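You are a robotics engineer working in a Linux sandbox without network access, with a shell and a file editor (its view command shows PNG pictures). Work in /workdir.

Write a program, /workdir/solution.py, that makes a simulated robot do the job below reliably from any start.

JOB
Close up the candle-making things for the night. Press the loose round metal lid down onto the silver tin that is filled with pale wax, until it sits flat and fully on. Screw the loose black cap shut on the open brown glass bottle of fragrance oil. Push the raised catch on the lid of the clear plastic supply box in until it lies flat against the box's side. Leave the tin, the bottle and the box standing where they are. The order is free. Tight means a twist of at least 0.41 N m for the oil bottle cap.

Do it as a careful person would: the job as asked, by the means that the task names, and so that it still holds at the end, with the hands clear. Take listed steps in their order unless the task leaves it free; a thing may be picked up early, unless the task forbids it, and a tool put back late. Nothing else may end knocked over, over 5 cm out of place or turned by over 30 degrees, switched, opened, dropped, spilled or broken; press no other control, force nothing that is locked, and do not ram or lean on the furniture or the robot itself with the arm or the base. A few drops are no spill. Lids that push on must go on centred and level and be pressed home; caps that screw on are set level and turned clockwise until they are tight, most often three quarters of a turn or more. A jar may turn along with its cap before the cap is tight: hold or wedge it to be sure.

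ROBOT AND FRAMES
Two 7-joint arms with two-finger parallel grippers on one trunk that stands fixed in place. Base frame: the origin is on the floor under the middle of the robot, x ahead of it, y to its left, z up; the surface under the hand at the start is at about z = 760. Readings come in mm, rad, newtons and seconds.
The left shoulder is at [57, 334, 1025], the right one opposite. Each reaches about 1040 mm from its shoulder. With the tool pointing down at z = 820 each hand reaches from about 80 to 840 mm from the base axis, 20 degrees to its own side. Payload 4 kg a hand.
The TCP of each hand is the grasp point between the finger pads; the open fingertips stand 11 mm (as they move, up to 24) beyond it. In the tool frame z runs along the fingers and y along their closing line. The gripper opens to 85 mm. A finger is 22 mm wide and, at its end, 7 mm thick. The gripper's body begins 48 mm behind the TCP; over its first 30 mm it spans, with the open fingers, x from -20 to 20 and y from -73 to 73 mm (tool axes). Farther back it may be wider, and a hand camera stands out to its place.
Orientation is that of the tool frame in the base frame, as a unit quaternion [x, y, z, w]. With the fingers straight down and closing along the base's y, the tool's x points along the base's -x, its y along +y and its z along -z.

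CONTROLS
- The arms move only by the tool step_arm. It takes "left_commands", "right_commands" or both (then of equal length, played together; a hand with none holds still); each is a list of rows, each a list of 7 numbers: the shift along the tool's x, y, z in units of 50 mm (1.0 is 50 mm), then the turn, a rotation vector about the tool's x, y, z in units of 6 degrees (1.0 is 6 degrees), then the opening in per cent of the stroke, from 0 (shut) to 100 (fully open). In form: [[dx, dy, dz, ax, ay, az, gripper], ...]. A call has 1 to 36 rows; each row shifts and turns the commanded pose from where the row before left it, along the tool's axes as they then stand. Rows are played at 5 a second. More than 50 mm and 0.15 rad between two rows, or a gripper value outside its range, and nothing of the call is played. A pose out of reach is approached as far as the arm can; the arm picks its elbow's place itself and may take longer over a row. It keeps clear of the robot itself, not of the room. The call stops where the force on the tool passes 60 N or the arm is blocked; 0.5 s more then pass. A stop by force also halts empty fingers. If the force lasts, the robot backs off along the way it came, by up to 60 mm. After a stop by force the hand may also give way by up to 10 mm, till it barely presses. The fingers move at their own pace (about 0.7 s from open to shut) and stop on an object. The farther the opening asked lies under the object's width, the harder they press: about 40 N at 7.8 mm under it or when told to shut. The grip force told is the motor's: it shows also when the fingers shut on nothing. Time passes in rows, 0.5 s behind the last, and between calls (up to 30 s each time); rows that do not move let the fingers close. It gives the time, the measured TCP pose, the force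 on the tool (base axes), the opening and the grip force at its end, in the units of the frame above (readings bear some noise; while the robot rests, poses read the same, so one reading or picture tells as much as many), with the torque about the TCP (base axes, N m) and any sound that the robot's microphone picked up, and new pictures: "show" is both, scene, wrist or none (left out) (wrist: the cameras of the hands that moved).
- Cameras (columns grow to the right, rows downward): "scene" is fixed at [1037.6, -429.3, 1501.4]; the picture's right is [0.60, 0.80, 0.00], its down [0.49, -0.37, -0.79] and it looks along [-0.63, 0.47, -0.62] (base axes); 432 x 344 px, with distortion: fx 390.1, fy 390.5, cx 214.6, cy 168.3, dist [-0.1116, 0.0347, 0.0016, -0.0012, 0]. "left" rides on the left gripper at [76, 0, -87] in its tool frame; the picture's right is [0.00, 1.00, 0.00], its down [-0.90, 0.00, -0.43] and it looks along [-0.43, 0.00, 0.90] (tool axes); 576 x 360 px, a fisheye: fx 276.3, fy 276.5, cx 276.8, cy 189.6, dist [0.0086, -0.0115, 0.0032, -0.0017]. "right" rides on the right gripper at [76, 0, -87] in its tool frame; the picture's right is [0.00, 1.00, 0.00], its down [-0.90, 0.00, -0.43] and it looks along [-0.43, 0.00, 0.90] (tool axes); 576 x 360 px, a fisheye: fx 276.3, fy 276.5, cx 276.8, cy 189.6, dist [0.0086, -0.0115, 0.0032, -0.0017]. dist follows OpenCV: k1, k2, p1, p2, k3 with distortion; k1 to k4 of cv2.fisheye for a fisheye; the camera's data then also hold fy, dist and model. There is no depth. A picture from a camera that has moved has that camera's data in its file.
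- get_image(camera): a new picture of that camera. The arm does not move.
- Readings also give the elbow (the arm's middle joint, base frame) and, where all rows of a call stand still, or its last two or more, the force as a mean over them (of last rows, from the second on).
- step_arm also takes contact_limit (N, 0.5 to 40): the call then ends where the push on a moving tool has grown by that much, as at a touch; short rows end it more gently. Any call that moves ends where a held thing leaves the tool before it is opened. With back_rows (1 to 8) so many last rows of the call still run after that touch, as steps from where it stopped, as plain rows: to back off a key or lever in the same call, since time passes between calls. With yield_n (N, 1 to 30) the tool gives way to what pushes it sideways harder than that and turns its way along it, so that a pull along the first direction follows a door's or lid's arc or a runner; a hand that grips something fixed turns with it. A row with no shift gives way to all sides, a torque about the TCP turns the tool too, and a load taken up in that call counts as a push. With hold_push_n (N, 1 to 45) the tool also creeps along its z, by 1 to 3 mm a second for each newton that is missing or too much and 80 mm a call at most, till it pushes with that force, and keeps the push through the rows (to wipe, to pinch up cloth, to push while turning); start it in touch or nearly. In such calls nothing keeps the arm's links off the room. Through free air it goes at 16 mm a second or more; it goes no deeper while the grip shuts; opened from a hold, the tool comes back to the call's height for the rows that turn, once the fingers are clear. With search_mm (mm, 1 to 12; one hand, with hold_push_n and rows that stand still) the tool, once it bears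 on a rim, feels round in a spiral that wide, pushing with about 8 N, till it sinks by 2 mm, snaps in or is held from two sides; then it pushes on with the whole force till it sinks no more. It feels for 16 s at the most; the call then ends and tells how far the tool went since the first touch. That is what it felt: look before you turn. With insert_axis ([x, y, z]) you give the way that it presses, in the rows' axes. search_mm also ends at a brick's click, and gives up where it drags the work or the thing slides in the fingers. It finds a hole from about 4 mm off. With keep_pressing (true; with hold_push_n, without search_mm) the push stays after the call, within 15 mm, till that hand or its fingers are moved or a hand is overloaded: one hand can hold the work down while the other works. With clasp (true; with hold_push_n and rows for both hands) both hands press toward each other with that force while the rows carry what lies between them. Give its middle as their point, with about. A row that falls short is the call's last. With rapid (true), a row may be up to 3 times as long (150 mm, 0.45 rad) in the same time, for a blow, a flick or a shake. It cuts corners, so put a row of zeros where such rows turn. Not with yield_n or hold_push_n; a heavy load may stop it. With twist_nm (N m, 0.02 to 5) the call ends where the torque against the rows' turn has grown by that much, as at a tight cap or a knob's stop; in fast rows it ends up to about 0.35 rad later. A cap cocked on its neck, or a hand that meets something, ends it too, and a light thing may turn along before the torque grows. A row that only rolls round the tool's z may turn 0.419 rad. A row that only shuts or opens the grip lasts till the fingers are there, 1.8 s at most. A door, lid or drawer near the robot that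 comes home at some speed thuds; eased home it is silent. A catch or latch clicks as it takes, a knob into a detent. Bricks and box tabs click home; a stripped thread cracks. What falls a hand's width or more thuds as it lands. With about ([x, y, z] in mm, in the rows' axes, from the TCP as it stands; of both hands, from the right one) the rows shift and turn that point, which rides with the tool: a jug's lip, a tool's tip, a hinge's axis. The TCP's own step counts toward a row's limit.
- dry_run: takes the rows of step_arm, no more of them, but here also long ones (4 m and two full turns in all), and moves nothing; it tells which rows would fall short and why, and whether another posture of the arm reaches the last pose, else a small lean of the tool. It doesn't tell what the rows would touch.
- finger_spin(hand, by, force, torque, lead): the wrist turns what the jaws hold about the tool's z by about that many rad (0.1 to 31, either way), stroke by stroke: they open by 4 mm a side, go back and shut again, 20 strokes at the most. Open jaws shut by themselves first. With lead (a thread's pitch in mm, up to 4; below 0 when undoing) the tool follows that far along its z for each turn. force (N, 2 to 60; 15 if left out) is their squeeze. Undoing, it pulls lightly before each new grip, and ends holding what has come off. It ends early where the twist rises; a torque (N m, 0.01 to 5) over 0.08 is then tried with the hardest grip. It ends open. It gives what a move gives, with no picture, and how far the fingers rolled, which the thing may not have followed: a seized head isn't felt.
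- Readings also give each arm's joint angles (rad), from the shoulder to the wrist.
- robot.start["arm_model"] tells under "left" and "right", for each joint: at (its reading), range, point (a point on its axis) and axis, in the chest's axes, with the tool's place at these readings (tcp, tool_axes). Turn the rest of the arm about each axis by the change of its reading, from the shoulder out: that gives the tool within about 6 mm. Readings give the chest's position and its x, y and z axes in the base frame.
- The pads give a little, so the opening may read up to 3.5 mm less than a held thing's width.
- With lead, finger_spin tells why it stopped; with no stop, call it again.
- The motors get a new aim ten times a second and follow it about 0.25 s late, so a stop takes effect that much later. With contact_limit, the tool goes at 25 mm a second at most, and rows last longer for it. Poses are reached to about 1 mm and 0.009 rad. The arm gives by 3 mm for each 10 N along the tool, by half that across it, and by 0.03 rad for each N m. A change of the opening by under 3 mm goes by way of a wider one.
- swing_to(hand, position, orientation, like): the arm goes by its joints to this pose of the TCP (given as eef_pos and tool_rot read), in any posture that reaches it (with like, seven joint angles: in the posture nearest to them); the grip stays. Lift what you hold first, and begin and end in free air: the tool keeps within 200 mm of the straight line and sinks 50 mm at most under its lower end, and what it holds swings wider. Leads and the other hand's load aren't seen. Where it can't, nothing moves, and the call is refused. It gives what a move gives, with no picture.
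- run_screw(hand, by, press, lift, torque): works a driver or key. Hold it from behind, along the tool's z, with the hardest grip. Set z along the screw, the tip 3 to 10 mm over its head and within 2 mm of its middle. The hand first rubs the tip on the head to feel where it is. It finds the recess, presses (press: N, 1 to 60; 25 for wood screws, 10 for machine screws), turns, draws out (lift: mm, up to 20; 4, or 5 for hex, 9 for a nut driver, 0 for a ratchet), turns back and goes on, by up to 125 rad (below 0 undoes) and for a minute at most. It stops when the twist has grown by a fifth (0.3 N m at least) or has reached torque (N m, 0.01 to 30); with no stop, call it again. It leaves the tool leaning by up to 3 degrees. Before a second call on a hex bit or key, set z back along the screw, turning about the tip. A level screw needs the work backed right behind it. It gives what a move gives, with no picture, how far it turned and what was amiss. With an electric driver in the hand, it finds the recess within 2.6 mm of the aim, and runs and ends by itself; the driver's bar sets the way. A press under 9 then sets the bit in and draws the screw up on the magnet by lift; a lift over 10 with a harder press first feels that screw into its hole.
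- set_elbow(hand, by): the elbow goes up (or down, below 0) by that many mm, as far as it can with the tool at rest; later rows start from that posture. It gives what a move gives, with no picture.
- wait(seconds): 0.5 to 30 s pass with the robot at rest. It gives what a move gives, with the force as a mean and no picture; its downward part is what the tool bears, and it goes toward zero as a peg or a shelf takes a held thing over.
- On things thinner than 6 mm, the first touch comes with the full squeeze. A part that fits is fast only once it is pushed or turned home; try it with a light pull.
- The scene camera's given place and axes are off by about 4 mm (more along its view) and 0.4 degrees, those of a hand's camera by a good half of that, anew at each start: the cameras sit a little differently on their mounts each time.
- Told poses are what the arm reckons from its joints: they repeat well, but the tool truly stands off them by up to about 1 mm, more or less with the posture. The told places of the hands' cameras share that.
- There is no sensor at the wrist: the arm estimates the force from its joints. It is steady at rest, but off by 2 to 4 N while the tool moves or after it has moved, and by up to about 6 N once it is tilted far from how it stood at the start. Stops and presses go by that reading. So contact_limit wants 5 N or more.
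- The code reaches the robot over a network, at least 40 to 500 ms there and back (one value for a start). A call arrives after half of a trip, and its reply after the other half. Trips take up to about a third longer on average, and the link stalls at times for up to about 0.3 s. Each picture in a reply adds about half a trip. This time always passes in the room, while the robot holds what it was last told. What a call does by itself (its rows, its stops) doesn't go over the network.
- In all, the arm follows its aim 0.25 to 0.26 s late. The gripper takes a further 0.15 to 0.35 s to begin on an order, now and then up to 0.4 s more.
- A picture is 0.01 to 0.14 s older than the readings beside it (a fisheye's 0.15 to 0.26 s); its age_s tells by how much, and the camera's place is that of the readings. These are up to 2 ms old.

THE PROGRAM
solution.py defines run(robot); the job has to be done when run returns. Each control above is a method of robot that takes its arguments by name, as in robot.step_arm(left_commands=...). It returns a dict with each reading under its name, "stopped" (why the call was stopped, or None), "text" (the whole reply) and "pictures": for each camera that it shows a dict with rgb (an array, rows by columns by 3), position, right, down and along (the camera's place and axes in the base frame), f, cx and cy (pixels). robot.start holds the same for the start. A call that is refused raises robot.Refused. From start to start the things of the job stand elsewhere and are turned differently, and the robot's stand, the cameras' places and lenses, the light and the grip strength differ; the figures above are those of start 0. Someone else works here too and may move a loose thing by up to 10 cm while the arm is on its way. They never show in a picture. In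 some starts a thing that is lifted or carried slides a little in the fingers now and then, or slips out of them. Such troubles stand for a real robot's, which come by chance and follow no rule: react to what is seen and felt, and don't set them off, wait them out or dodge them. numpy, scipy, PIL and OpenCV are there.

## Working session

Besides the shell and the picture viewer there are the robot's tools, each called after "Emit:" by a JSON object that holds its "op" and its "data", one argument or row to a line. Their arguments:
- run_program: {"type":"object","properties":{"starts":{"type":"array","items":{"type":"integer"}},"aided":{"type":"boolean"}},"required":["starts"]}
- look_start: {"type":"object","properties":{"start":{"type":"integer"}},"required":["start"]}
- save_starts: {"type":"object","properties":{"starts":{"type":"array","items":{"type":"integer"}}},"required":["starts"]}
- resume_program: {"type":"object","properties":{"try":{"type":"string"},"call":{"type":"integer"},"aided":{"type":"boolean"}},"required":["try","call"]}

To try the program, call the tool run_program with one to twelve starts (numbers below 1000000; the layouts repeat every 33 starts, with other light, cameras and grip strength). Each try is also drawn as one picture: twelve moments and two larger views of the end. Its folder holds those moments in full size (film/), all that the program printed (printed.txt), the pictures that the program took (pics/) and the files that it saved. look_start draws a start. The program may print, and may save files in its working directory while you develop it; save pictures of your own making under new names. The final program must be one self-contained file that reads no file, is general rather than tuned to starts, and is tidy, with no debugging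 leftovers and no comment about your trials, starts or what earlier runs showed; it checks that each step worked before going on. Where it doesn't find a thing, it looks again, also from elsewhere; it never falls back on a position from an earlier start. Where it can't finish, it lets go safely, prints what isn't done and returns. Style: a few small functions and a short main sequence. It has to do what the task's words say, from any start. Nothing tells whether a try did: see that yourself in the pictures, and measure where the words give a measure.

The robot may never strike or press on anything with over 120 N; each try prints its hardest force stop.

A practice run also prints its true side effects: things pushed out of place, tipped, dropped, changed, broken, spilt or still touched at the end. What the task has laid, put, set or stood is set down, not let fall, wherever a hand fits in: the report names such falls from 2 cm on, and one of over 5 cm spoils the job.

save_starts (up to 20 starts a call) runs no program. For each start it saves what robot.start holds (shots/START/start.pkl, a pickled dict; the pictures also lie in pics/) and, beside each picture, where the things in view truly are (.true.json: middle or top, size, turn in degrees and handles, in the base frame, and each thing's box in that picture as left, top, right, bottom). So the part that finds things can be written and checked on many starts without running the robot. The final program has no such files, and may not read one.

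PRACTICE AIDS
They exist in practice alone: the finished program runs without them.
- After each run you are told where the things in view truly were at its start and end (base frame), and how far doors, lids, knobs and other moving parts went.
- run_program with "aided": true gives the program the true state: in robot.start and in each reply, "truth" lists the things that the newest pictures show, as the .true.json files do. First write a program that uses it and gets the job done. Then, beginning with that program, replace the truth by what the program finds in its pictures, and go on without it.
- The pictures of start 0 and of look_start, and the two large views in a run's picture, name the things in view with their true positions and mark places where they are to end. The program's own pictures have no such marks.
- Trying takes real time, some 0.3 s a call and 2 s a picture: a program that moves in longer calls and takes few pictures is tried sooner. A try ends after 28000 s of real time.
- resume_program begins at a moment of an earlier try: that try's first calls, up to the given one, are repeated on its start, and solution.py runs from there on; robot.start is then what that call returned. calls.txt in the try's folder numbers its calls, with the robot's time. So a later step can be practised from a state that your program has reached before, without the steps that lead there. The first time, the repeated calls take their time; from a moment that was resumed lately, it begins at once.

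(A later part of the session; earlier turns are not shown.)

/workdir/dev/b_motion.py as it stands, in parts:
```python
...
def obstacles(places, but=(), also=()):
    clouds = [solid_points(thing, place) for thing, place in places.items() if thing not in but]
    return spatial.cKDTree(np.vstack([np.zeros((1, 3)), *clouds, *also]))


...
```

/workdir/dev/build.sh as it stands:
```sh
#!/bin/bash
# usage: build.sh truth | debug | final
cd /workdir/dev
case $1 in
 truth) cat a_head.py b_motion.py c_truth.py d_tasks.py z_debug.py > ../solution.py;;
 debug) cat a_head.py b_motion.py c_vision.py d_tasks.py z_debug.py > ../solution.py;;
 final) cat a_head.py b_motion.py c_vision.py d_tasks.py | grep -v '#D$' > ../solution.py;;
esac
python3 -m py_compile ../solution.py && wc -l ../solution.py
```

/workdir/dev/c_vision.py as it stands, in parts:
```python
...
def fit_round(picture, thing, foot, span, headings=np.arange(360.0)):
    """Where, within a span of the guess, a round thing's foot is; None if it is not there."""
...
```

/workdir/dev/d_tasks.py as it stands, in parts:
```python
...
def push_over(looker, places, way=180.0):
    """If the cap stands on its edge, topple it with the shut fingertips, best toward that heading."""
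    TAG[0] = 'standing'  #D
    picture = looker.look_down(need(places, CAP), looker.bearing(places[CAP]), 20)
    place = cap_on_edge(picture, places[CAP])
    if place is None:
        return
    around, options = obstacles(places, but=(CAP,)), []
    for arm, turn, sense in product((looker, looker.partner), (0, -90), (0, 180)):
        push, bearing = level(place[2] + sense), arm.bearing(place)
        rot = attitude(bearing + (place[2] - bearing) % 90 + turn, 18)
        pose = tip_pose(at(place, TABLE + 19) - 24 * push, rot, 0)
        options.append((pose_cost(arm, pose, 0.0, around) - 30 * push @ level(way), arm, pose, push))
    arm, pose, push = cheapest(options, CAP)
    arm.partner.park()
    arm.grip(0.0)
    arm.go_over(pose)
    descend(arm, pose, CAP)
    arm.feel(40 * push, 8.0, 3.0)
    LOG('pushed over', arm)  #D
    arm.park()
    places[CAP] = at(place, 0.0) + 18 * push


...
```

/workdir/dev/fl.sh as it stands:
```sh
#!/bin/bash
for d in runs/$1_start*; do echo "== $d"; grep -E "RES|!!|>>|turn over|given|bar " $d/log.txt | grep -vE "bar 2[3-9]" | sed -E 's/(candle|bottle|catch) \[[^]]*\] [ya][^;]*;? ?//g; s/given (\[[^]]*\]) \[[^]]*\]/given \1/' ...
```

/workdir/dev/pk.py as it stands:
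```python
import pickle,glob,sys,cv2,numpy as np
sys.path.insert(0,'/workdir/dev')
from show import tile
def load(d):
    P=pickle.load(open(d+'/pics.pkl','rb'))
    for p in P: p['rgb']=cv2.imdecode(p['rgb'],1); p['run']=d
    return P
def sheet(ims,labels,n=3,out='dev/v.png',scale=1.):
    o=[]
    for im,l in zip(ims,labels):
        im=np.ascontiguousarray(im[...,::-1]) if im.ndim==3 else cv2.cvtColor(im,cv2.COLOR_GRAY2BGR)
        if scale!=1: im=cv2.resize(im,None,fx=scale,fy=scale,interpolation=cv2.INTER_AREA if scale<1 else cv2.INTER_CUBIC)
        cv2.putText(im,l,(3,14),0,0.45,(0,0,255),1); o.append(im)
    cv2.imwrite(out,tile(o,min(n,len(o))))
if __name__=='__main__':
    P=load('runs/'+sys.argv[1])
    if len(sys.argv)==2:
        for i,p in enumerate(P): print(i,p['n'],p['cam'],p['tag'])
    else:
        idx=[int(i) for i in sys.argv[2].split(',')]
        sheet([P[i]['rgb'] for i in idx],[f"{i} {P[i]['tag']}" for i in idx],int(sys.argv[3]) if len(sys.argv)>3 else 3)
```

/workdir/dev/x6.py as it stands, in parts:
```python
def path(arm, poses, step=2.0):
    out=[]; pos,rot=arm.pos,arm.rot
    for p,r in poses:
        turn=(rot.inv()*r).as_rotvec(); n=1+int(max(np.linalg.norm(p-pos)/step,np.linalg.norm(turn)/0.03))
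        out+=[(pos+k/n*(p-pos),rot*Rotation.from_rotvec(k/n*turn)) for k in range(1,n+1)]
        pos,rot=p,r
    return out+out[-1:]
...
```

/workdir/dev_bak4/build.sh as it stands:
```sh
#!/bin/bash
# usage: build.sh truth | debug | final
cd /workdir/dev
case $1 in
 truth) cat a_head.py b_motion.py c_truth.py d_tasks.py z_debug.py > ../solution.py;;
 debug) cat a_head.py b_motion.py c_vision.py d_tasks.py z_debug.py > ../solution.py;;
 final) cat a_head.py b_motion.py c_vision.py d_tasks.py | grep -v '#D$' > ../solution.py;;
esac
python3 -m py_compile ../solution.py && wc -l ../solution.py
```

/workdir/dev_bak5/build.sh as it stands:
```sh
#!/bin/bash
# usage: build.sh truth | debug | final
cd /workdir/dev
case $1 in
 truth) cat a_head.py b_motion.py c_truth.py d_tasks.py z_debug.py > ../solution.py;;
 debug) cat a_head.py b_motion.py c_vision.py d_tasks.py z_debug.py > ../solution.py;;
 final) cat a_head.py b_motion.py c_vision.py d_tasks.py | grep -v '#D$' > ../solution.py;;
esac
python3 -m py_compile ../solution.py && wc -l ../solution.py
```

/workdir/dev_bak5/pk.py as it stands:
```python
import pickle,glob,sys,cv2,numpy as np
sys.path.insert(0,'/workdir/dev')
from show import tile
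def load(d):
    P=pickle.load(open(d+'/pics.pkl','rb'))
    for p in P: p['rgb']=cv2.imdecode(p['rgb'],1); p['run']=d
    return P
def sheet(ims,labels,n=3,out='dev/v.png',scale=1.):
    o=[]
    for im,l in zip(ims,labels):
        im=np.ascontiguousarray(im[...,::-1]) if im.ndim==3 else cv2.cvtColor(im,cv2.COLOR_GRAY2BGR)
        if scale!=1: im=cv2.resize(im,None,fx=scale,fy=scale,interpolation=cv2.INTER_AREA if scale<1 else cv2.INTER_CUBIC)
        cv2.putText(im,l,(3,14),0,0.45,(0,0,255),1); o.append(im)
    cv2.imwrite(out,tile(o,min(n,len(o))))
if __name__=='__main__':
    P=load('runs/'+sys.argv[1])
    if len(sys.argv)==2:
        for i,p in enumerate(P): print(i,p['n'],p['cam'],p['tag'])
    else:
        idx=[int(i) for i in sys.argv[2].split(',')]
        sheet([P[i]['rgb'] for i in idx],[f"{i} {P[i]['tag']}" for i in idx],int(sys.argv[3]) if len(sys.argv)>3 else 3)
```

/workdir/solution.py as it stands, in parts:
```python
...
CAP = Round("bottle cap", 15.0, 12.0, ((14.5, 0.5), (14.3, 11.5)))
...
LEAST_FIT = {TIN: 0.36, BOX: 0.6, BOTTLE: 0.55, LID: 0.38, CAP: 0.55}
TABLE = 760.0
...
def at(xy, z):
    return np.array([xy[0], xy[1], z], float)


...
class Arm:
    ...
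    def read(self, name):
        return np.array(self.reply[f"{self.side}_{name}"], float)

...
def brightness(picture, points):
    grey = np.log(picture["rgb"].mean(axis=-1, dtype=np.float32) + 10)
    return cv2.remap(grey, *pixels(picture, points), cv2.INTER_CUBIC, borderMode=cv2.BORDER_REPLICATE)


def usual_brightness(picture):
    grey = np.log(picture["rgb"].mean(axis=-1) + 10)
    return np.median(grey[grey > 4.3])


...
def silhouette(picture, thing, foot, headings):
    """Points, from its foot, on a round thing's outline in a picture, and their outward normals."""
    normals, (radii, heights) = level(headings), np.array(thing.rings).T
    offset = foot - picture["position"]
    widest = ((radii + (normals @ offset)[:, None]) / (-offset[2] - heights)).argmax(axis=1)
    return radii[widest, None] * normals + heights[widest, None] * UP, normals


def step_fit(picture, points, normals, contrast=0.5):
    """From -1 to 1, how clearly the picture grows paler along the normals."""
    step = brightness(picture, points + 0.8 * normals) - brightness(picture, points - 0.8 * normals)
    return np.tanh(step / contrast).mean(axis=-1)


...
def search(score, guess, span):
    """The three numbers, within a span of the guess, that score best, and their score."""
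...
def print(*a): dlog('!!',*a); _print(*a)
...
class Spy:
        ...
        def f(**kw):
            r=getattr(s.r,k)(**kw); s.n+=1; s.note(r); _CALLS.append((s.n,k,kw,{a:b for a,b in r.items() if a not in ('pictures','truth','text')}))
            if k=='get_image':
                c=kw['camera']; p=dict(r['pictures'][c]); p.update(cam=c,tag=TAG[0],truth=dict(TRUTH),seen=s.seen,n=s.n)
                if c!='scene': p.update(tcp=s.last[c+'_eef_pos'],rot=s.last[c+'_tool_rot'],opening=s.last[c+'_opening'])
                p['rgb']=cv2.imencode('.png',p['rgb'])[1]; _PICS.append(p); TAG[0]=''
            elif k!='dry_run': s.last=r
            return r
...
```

Emit:
{"op": "run_program", "data": {
  "starts": [118,127,126,121],
  "aided": true
}}

```text
start 118: the program ran to its end; ended at 475 s after 223 calls; force stops 0; side effects: none; picture: runs/047_start118/film.png
truly, at the start (base frame, mm): lavender tin candle middle [790.0, 66.0, 782.0], turned -4.0 degrees; fragrance oil bottle middle [760.0, -89.0, 800.0], turned -17.0 degrees; supply box catch middle [698.0, -270.0, 813.0], turned to 80.0 degrees (shut 0.0, open 80.0); tin lid middle [680.0, 150.0, 766.0], turned -90.0 degrees; oil bottle cap middle [680.0, -20.0, 766.0], turned -90.0 degrees
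truly, at the end (base frame, mm): lavender tin candle middle [790.0, 66.0, 782.0], turned -4.0 degrees; fragrance oil bottle middle [760.0, -89.0, 800.0], turned -17.0 degrees; supply box catch middle [698.0, -270.0, 813.0], turned to 80.0 degrees (shut 0.0, open 80.0); dye bottle middle [738.0, -321.0, 805.0], turned -176.0 degrees; dye bottle cap middle [739.0, -339.0, 805.0], turned -176.0 degrees; dye bottle cap middle [737.0, -267.0, 805.0], turned -178.0 degrees; dye bottle middle [737.0, -249.0, 805.0], turned -178.0 degrees; tin lid middle [650.0, 159.0, 766.0], turned 58.0 degrees; supply box lid middle [769.0, -270.0, 829.0], turned to -0.0 degrees (shut 0.0, open 115.0); dye bottle middle [729.0, -326.0, 774.0], turned 3.0 degrees; dye bottle cap middle [727.0, -283.0, 774.0], turned -178.0 degrees; dye bottle cap middle [730.0, -344.0, 774.0], turned 3.0 degrees; dye bottle middle [727.0, -265.0, 774.0], turned -178.0 degrees; long tealight wick middle [738.0, -198.0, 810.0], turned -90.0 degrees; long tealight wick middle [772.0, -310.0, 810.0], turned -90.0 degrees; dye bottle cap middle [734.0, -222.0, 774.0], turned 172.0 degrees
truly, parts that move: supply box catch turns from 0 (shut) to 80 (open) degrees: 80 at the start, 80 to 80 on the way, 80 at the end; supply box lid turns from 0 (shut) to 115 (open) degrees: -0 at the start, -0 to -0 on the way, -0 at the end

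start 127: the program ran to its end; ended at 444 s after 194 calls; force stops 0; side effects: none; picture: runs/047_start127/film.png
truly, at the start (base frame, mm): lavender tin candle middle [716.0, 232.0, 782.0], turned 84.0 degrees; fragrance oil bottle middle [591.0, 40.0, 800.0], turned -57.0 degrees; supply box catch middle [648.0, -270.0, 813.0], turned to 80.0 degrees (shut 0.0, open 80.0); tin lid middle [630.0, 150.0, 766.0], turned -90.0 degrees; oil bottle cap middle [630.0, -20.0, 766.0], turned -90.0 degrees; dye bottle middle [687.0, -250.0, 805.0], turned -178.0 degrees; dye bottle cap middle [687.0, -267.0, 805.0], turned -178.0 degrees; supply box lid middle [719.0, -270.0, 829.0], turned to -0.0 degrees (shut 0.0, open 115.0); dye bottle middle [688.0, -322.0, 805.0], turned -176.0 degrees; long tealight wick middle [688.0, -198.0, 810.0], turned -90.0 degrees; dye bottle cap middle [689.0, -339.0, 805.0], turned -176.0 degrees; dye bottle middle [677.0, -266.0, 774.0], turned -178.0 degrees; dye bottle cap middle [677.0, -283.0, 774.0], turned -178.0 degrees; dye bottle cap middle [684.0, -222.0, 774.0], turned 172.0 degrees; dye bottle middle [729.0, -231.0, 805.0], turned 12.0 degrees; dye bottle middle [679.0, -327.0, 774.0], turned 3.0 degrees
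truly, at the end (base frame, mm): lavender tin candle middle [716.0, 232.0, 782.0], turned 84.0 degrees; fragrance oil bottle middle [591.0, 40.0, 800.0], turned -57.0 degrees; supply box catch middle [648.0, -270.0, 813.0], turned to 80.0 degrees (shut 0.0, open 80.0); dye bottle middle [688.0, -322.0, 805.0], turned -176.0 degrees; dye bottle cap middle [689.0, -339.0, 805.0], turned -176.0 degrees; dye bottle cap middle [687.0, -267.0, 805.0], turned -178.0 degrees; dye bottle middle [687.0, -250.0, 805.0], turned -178.0 degrees; supply box lid middle [719.0, -270.0, 829.0], turned to -0.0 degrees (shut 0.0, open 115.0); dye bottle middle [679.0, -327.0, 774.0], turned 3.0 degrees; dye bottle cap middle [680.0, -344.0, 774.0], turned 3.0 degrees; dye bottle cap middle [677.0, -283.0, 774.0], turned -178.0 degrees; dye bottle middle [677.0, -266.0, 774.0], turned -178.0 degrees; long tealight wick middle [688.0, -198.0, 810.0], turned -90.0 degrees; long tealight wick middle [722.0, -310.0, 810.0], turned -90.0 degrees; tin lid middle [603.0, 159.0, 766.0], turned 56.0 degrees; lift-out tray middle [720.0, -270.0, 804.0], turned -90.0 degrees
truly, parts that move: supply box catch turns from 0 (shut) to 80 (open) degrees: 80 at the start, 80 to 80 on the way, 80 at the end; supply box lid turns from 0 (shut) to 115 (open) degrees: -0 at the start, -0 to -0 on the way, -0 at the end

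start 126: the program ran to its end; ended at 339 s after 176 calls; force stops 0; side effects: none; picture: runs/047_start126/film.png
truly, at the start (base frame, mm): lavender tin candle middle [774.0, 306.0, 782.0], turned 167.0 degrees; fragrance oil bottle middle [745.0, 56.0, 800.0], turned -15.0 degrees; supply box catch middle [648.0, -220.0, 813.0], turned to 80.0 degrees (shut 0.0, open 80.0); long tealight wick middle [688.0, -148.0, 810.0], turned -90.0 degrees; dye bottle middle [687.0, -200.0, 805.0], turned -178.0 degrees; dye bottle cap middle [687.0, -217.0, 805.0], turned -178.0 degrees; supply box lid middle [719.0, -220.0, 829.0], turned to -0.0 degrees (shut 0.0, open 115.0); dye bottle cap middle [684.0, -172.0, 774.0], turned 172.0 degrees; dye bottle middle [677.0, -216.0, 774.0], turned -178.0 degrees; dye bottle middle [688.0, -272.0, 805.0], turned -176.0 degrees; dye bottle middle [687.0, -155.0, 774.0], turned 172.0 degrees; oil bottle cap middle [630.0, 30.0, 766.0], turned -90.0 degrees; dye bottle middle [729.0, -181.0, 805.0], turned 12.0 degrees; dye bottle cap middle [689.0, -289.0, 805.0], turned -176.0 degrees; dye bottle cap middle [732.0, -198.0, 805.0], turned 12.0 degrees; dye bottle middle [679.0, -277.0, 774.0], turned 3.0 degrees
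truly, at the end (base frame, mm): lavender tin candle middle [774.0, 306.0, 782.0], turned 167.0 degrees; fragrance oil bottle middle [745.0, 56.0, 800.0], turned -15.0 degrees; supply box catch middle [648.0, -220.0, 813.0], turned to 80.0 degrees (shut 0.0, open 80.0); dye bottle cap middle [689.0, -289.0, 805.0], turned -176.0 degrees; dye bottle middle [688.0, -272.0, 805.0], turned -176.0 degrees; dye bottle cap middle [687.0, -217.0, 805.0], turned -178.0 degrees; dye bottle cap middle [680.0, -294.0, 774.0], turned 3.0 degrees; tin lid middle [608.0, 180.0, 766.0], turned 178.0 degrees; supply box lid middle [719.0, -220.0, 829.0], turned to -0.0 degrees (shut 0.0, open 115.0); dye bottle middle [679.0, -277.0, 774.0], turned 3.0 degrees; dye bottle middle [687.0, -200.0, 805.0], turned -178.0 degrees; dye bottle cap middle [677.0, -233.0, 774.0], turned -178.0 degrees; long tealight wick middle [722.0, -260.0, 810.0], turned -90.0 degrees; dye bottle middle [677.0, -216.0, 774.0], turned -178.0 degrees; dye bottle cap middle [707.0, -298.0, 774.0], turned 2.0 degrees; dye bottle middle [707.0, -281.0, 774.0], turned 2.0 degrees
truly, parts that move: supply box catch turns from 0 (shut) to 80 (open) degrees: 80 at the start, 80 to 80 on the way, 80 at the end; supply box lid turns from 0 (shut) to 115 (open) degrees: -0 at the start, -0 to -0 on the way, -0 at the end
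the left hand was stopped: stopped in row 11 (left hand): the held thing left the tool; the commanded pose is now the measured one

start 121: the program ran to its end; ended at 376 s after 178 calls; force stops 0; side effects: none; picture: runs/047_start121/film.png
truly, at the start (base frame, mm): lavender tin candle middle [765.0, 165.0, 782.0], turned 130.0 degrees; fragrance oil bottle middle [573.0, -85.0, 800.0], turned 68.0 degrees; supply box catch middle [648.0, -170.0, 813.0], turned to 80.0 degrees (shut 0.0, open 80.0); dye bottle cap middle [687.0, -167.0, 805.0], turned -178.0 degrees; dye bottle middle [688.0, -222.0, 805.0], turned -176.0 degrees; dye bottle middle [687.0, -150.0, 805.0], turned -178.0 degrees; supply box lid middle [719.0, -170.0, 829.0], turned to -0.0 degrees (shut 0.0, open 115.0); dye bottle cap middle [689.0, -239.0, 805.0], turned -176.0 degrees; long tealight wick middle [688.0, -98.0, 810.0], turned -90.0 degrees; dye bottle middle [677.0, -166.0, 774.0], turned -178.0 degrees; dye bottle middle [679.0, -227.0, 774.0], turned 3.0 degrees; dye bottle cap middle [680.0, -244.0, 774.0], turned 3.0 degrees; long tealight wick middle [722.0, -210.0, 810.0], turned -90.0 degrees; lift-out tray middle [720.0, -170.0, 804.0], turned -90.0 degrees; dye bottle cap middle [684.0, -122.0, 774.0], turned 172.0 degrees; dye bottle middle [729.0, -131.0, 805.0], turned 12.0 degrees
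truly, at the end (base frame, mm): lavender tin candle middle [765.0, 165.0, 782.0], turned 130.0 degrees; fragrance oil bottle middle [573.0, -85.0, 800.0], turned 68.0 degrees; supply box catch middle [648.0, -170.0, 813.0], turned to 80.0 degrees (shut 0.0, open 80.0); tin lid middle [608.0, 230.0, 766.0], turned -179.0 degrees; dye bottle cap middle [689.0, -239.0, 805.0], turned -176.0 degrees; dye bottle middle [688.0, -222.0, 805.0], turned -176.0 degrees; dye bottle cap middle [680.0, -244.0, 774.0], turned 3.0 degrees; dye bottle middle [679.0, -227.0, 774.0], turned 3.0 degrees; dye bottle cap middle [687.0, -167.0, 805.0], turned -178.0 degrees; supply box lid middle [719.0, -170.0, 829.0], turned to -0.0 degrees (shut 0.0, open 115.0); oil bottle cap middle [620.0, 131.0, 766.0], turned 154.0 degrees; dye bottle cap middle [707.0, -248.0, 774.0], turned 2.0 degrees; long tealight wick middle [722.0, -210.0, 810.0], turned -90.0 degrees; dye bottle cap middle [677.0, -183.0, 774.0], turned -178.0 degrees; dye bottle middle [687.0, -150.0, 805.0], turned -178.0 degrees; dye bottle middle [707.0, -231.0, 774.0], turned 2.0 degrees
truly, parts that move: supply box catch turns from 0 (shut) to 80 (open) degrees: 80 at the start, 80 to 80 on the way, 80 at the end; supply box lid turns from 0 (shut) to 115 (open) degrees: -0 at the start, -0 to -0 on the way, -0 at the end
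the right hand was stopped: stopped in row 2 (right hand): the held thing left the tool; the commanded pose is now the measured one
```

```bash
cd /workdir; bash dev/fl.sh 047
```

```text
== runs/047_start118
   >> [23] every row is in reach
turn over bottle cap left -29.63154306454128
[33] given [ 1.115  1.241  1.241  1.538  1.457 -0.953  1.038]  lid [680, 150, 766] y-90 t0; cap [679, -21, 775] y61 t90; 
   bar 15.6 27.9 [676. -22.] 148.0
RES cap [662, -12, 766] y33 t180
   >> [74] every row is in reach
turn over bottle cap right 28.09439774330055
[84] given [ 0.656  0.853  0.283  1.642 -0.988  0.234 -2.257]  lid [680, 150, 766] y-90 t0; cap [660, -12, 775] y-68 t90; 
   bar 12.6 27.6 [659. -10.] -149.0
RES cap [649, -15, 766] y15 t0
   bar 15.1 27.5 [647. -21.] -91.0
   >> [153] every row is in reach
turn over bottle cap left -30.58285511989495
[164] given [ 1.197  1.306  1.374  1.658  1.342 -1.08   1.114]  lid [680, 150, 766] y-90 t0; cap [647, -15, 775] y-121 t90; 
   bar 13.6 27.4 [640. -22.] 144.0
RES cap [626, -13, 766] y-43 t180
   >> [204] every row is in reach
turn over tin lid left -16.34795676975117
[215] given [ 1.08   1.452  1.358  2.1    0.616 -1.197  1.604]  lid [678, 151, 793] y67 t113; cap [626, -13, 766] y-43 t180; 
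RES lid [650, 159, 766] y58 t180
== runs/047_start121
   >> [22] every row is in reach
turn over bottle cap left -23.781888218842713
[32] given [ 1.096  1.101  1.178  1.876  1.37  -0.874  1.335]  lid [630, 250, 766] y-90 t0; cap [628, 83, 775] y66 t90; 
   bar 15.0 28.0 [625.  81.] 154.0
RES cap [609, 96, 766] y19 t180
   >> [74] every row is in reach
turn over bottle cap right 38.094029815259994
   >> [81] heard: thud
   >> [82] stopped in row 2 (right hand): the held thing left the tool; the commanded pose is now the measured one
!! the right hand was stopped: stopped in row 2 (right hand): the held thing left the tool; the commanded pose is now the measured one
RES cap [628, 139, 766] y-74 t180
   >> [110] every row is in reach
turn over bottle cap right 39.770774067613424
[121] given [ 0.909  0.963  0.403  1.412 -0.878  0.384 -2.45 ]  lid [630, 250, 766] y-90 t0; cap [629, 140, 775] y130 t90; 
   bar 12.0 29.3 [629. 140.] -141.0
RES cap [620, 131, 766] y154 t0
   >> [160] every row is in reach
turn over tin lid right 45.71572101232545
[170] given [ 0.675  1.066 -0.211  1.435 -0.354 -0.281 -2.641]  lid [629, 251, 796] y156 t111; cap [620, 131, 766] y154 t0; 
RES lid [608, 230, 766] y-179 t180
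== runs/047_start126
   >> [22] every row is in reach
turn over bottle cap right 32.388927878854375
[32] given [ 0.731  0.85   0.278  1.665 -1.063  0.216 -2.18 ]  lid [630, 200, 766] y-90 t0; cap [631, 29, 775] y123 t90; 
   bar 13.0 30.7 [630.  31.] -147.0
RES cap [614, 21, 766] y150 t180
   >> [73] every row is in reach
turn over bottle cap right 32.549925809320804
[83] given [ 0.651  0.817  0.138  1.728 -0.902  0.119 -2.286]  lid [630, 200, 766] y-90 t0; cap [614, 22, 775] y-58 t90; 
   bar 13.2 29.7 [613.  23.] -147.0
RES cap [602, 22, 766] y-106 t0
   >> [124] every row is in reach
turn over bottle cap left -29.838829663061382
   >> [131] heard: thud
   >> [131] stopped in row 11 (left hand): the held thing left the tool; the commanded pose is now the measured one
!! the left hand was stopped: stopped in row 11 (left hand): the held thing left the tool; the commanded pose is now the measured one
RES cap [767, 169, 766] y-163 t0
   >> [157] every row is in reach
turn over tin lid right 42.96219158046903
[168] given [ 0.578  1.028 -0.281  1.578 -0.34  -0.382 -2.618]  lid [629, 199, 795] y154 t113; cap [767, 169, 766] y-163 t0; 
RES lid [608, 180, 766] y178 t180
== runs/047_start127
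   >> [22] every row is in reach
turn over bottle cap right 68.75401586412673
[32] given [ 0.311  0.876  0.044  1.55  -0.916  0.572 -1.484]  lid [630, 150, 766] y-90 t0; cap [629, -20, 775] y159 t90; 
   bar 13.0 29.6 [637. -23.] -110.0
RES cap [630, -40, 766] y-102 t180
   >> [73] every row is in reach
turn over bottle cap right 35.219255979273235
[83] given [ 0.449  0.789  0.049  1.784 -1.223  0.138 -1.766]  lid [630, 150, 766] y-90 t0; cap [630, -40, 775] y124 t91; 
   bar 13.4 28.6 [629. -39.] -145.0
RES cap [618, -50, 766] y177 t0
   >> [127] every row is in reach
turn over bottle cap right 26.96466048740942
[137] given [ 0.485  0.768  0.033  1.838 -1.065  0.028 -2.084]  lid [630, 150, 766] y-90 t0; cap [618, -49, 775] y-62 t89; 
   bar 13.0 29.7 [620. -53.] -153.0
RES cap [602, -62, 766] y-109 t180
   >> [176] every row is in reach
turn over tin lid left -17.704309429443626
[186] given [ 1.121  1.435  1.337  2.246  0.588 -1.292  1.698]  lid [630, 151, 794] y65 t112; cap [602, -62, 766] y-109 t180; 
RES lid [603, 159, 766] y56 t180
```

```bash
cd /workdir; bash dev/build.sh final >/dev/null; cat > /tmp/q.py <<'E'
exec(open('/workdir/solution.py').read())
import sys,glob; sys.path.insert(0,'/workdir/dev')
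from pk import load
LEAST_FIT[CAP]=-9
def fitv(p,foot):
    points, normals = silhouette(p, CAP, foot, np.arange(360.))
    return search(lambda f: step_fit(p, f[:, None] + points, normals), foot,(14,14,0))[1]
def bar(picture,place,thr):
    patch = np.moveaxis(np.mgrid[-28:28:0.5, -28:28:0.5, 0:1][..., 0], 0, -1)
    points = at(place, TABLE + CAP.radius) + patch
    dark = brightness(picture, points) < usual_brightness(picture) - thr
    b = points[ndimage.binary_opening(dark, iterations=3)][:, :2]
    if len(b)<100: return 0
    w,l=np.sqrt(12*np.linalg.eigvalsh(np.cov(b.T))); return l/w
res={0:[],1:[]}
for d in sorted(glob.glob('runs/0[34]*_start*')):
    try: P=load(d)
    except Exception: continue
    for p in P:
        if p['tag'] in('standing','inspect oil bottle cap') and 'oil bottle cap' in p['truth'] and 'oil bottle cap' in p['seen']:
            t=p['truth']['oil bottle cap']; c=t['centre']
            if np.hypot(*(np.array(p['position'])-c)[:2])>20 or c[2]>780: continue
            res[int(45<t['tilt']<135)].append([fitv(p,at(c,TABLE))]+[bar(p,c,x) for x in (0.4,0.55,0.7)])
for k,v in res.items(): print(k,len(v),'\n',np.percentile(v,[0,5,50,95,100],axis=0).round(2))
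E
python3 /tmp/q.py
```

```text
0 88 
 [[0.6  1.01 1.   1.  ]
 [0.65 1.06 1.02 1.01]
 [0.82 1.26 1.09 1.03]
 [0.89 1.48 1.21 1.67]
 [0.93 1.55 1.3  2.49]]
1 28 
 [[0.28 1.1  1.07 1.69]
 [0.29 1.14 1.12 1.73]
 [0.33 1.44 1.59 2.16]
 [0.38 1.88 2.15 2.49]
 [0.4  1.97 2.4  2.83]]
```

```bash
cd /workdir; python3 - <<'E'
p='dev/d_tasks.py'; s=open(p).read()
s=s.replace('''    if place is None:
        return
    around, options = obstacles(places, but=(CAP,)), []''','''    if place is None or fit_round(picture, CAP, at(places[CAP], TABLE), (14, 14, 0)) is not None:
        return
    around, options = obstacles(places, but=(CAP,)), []''')
open(p,'w').write(s)
E
rm -rf dev_bak5; cp -r dev dev_bak5; bash dev/build.sh debug
```

```text
1179 ../solution.py
```

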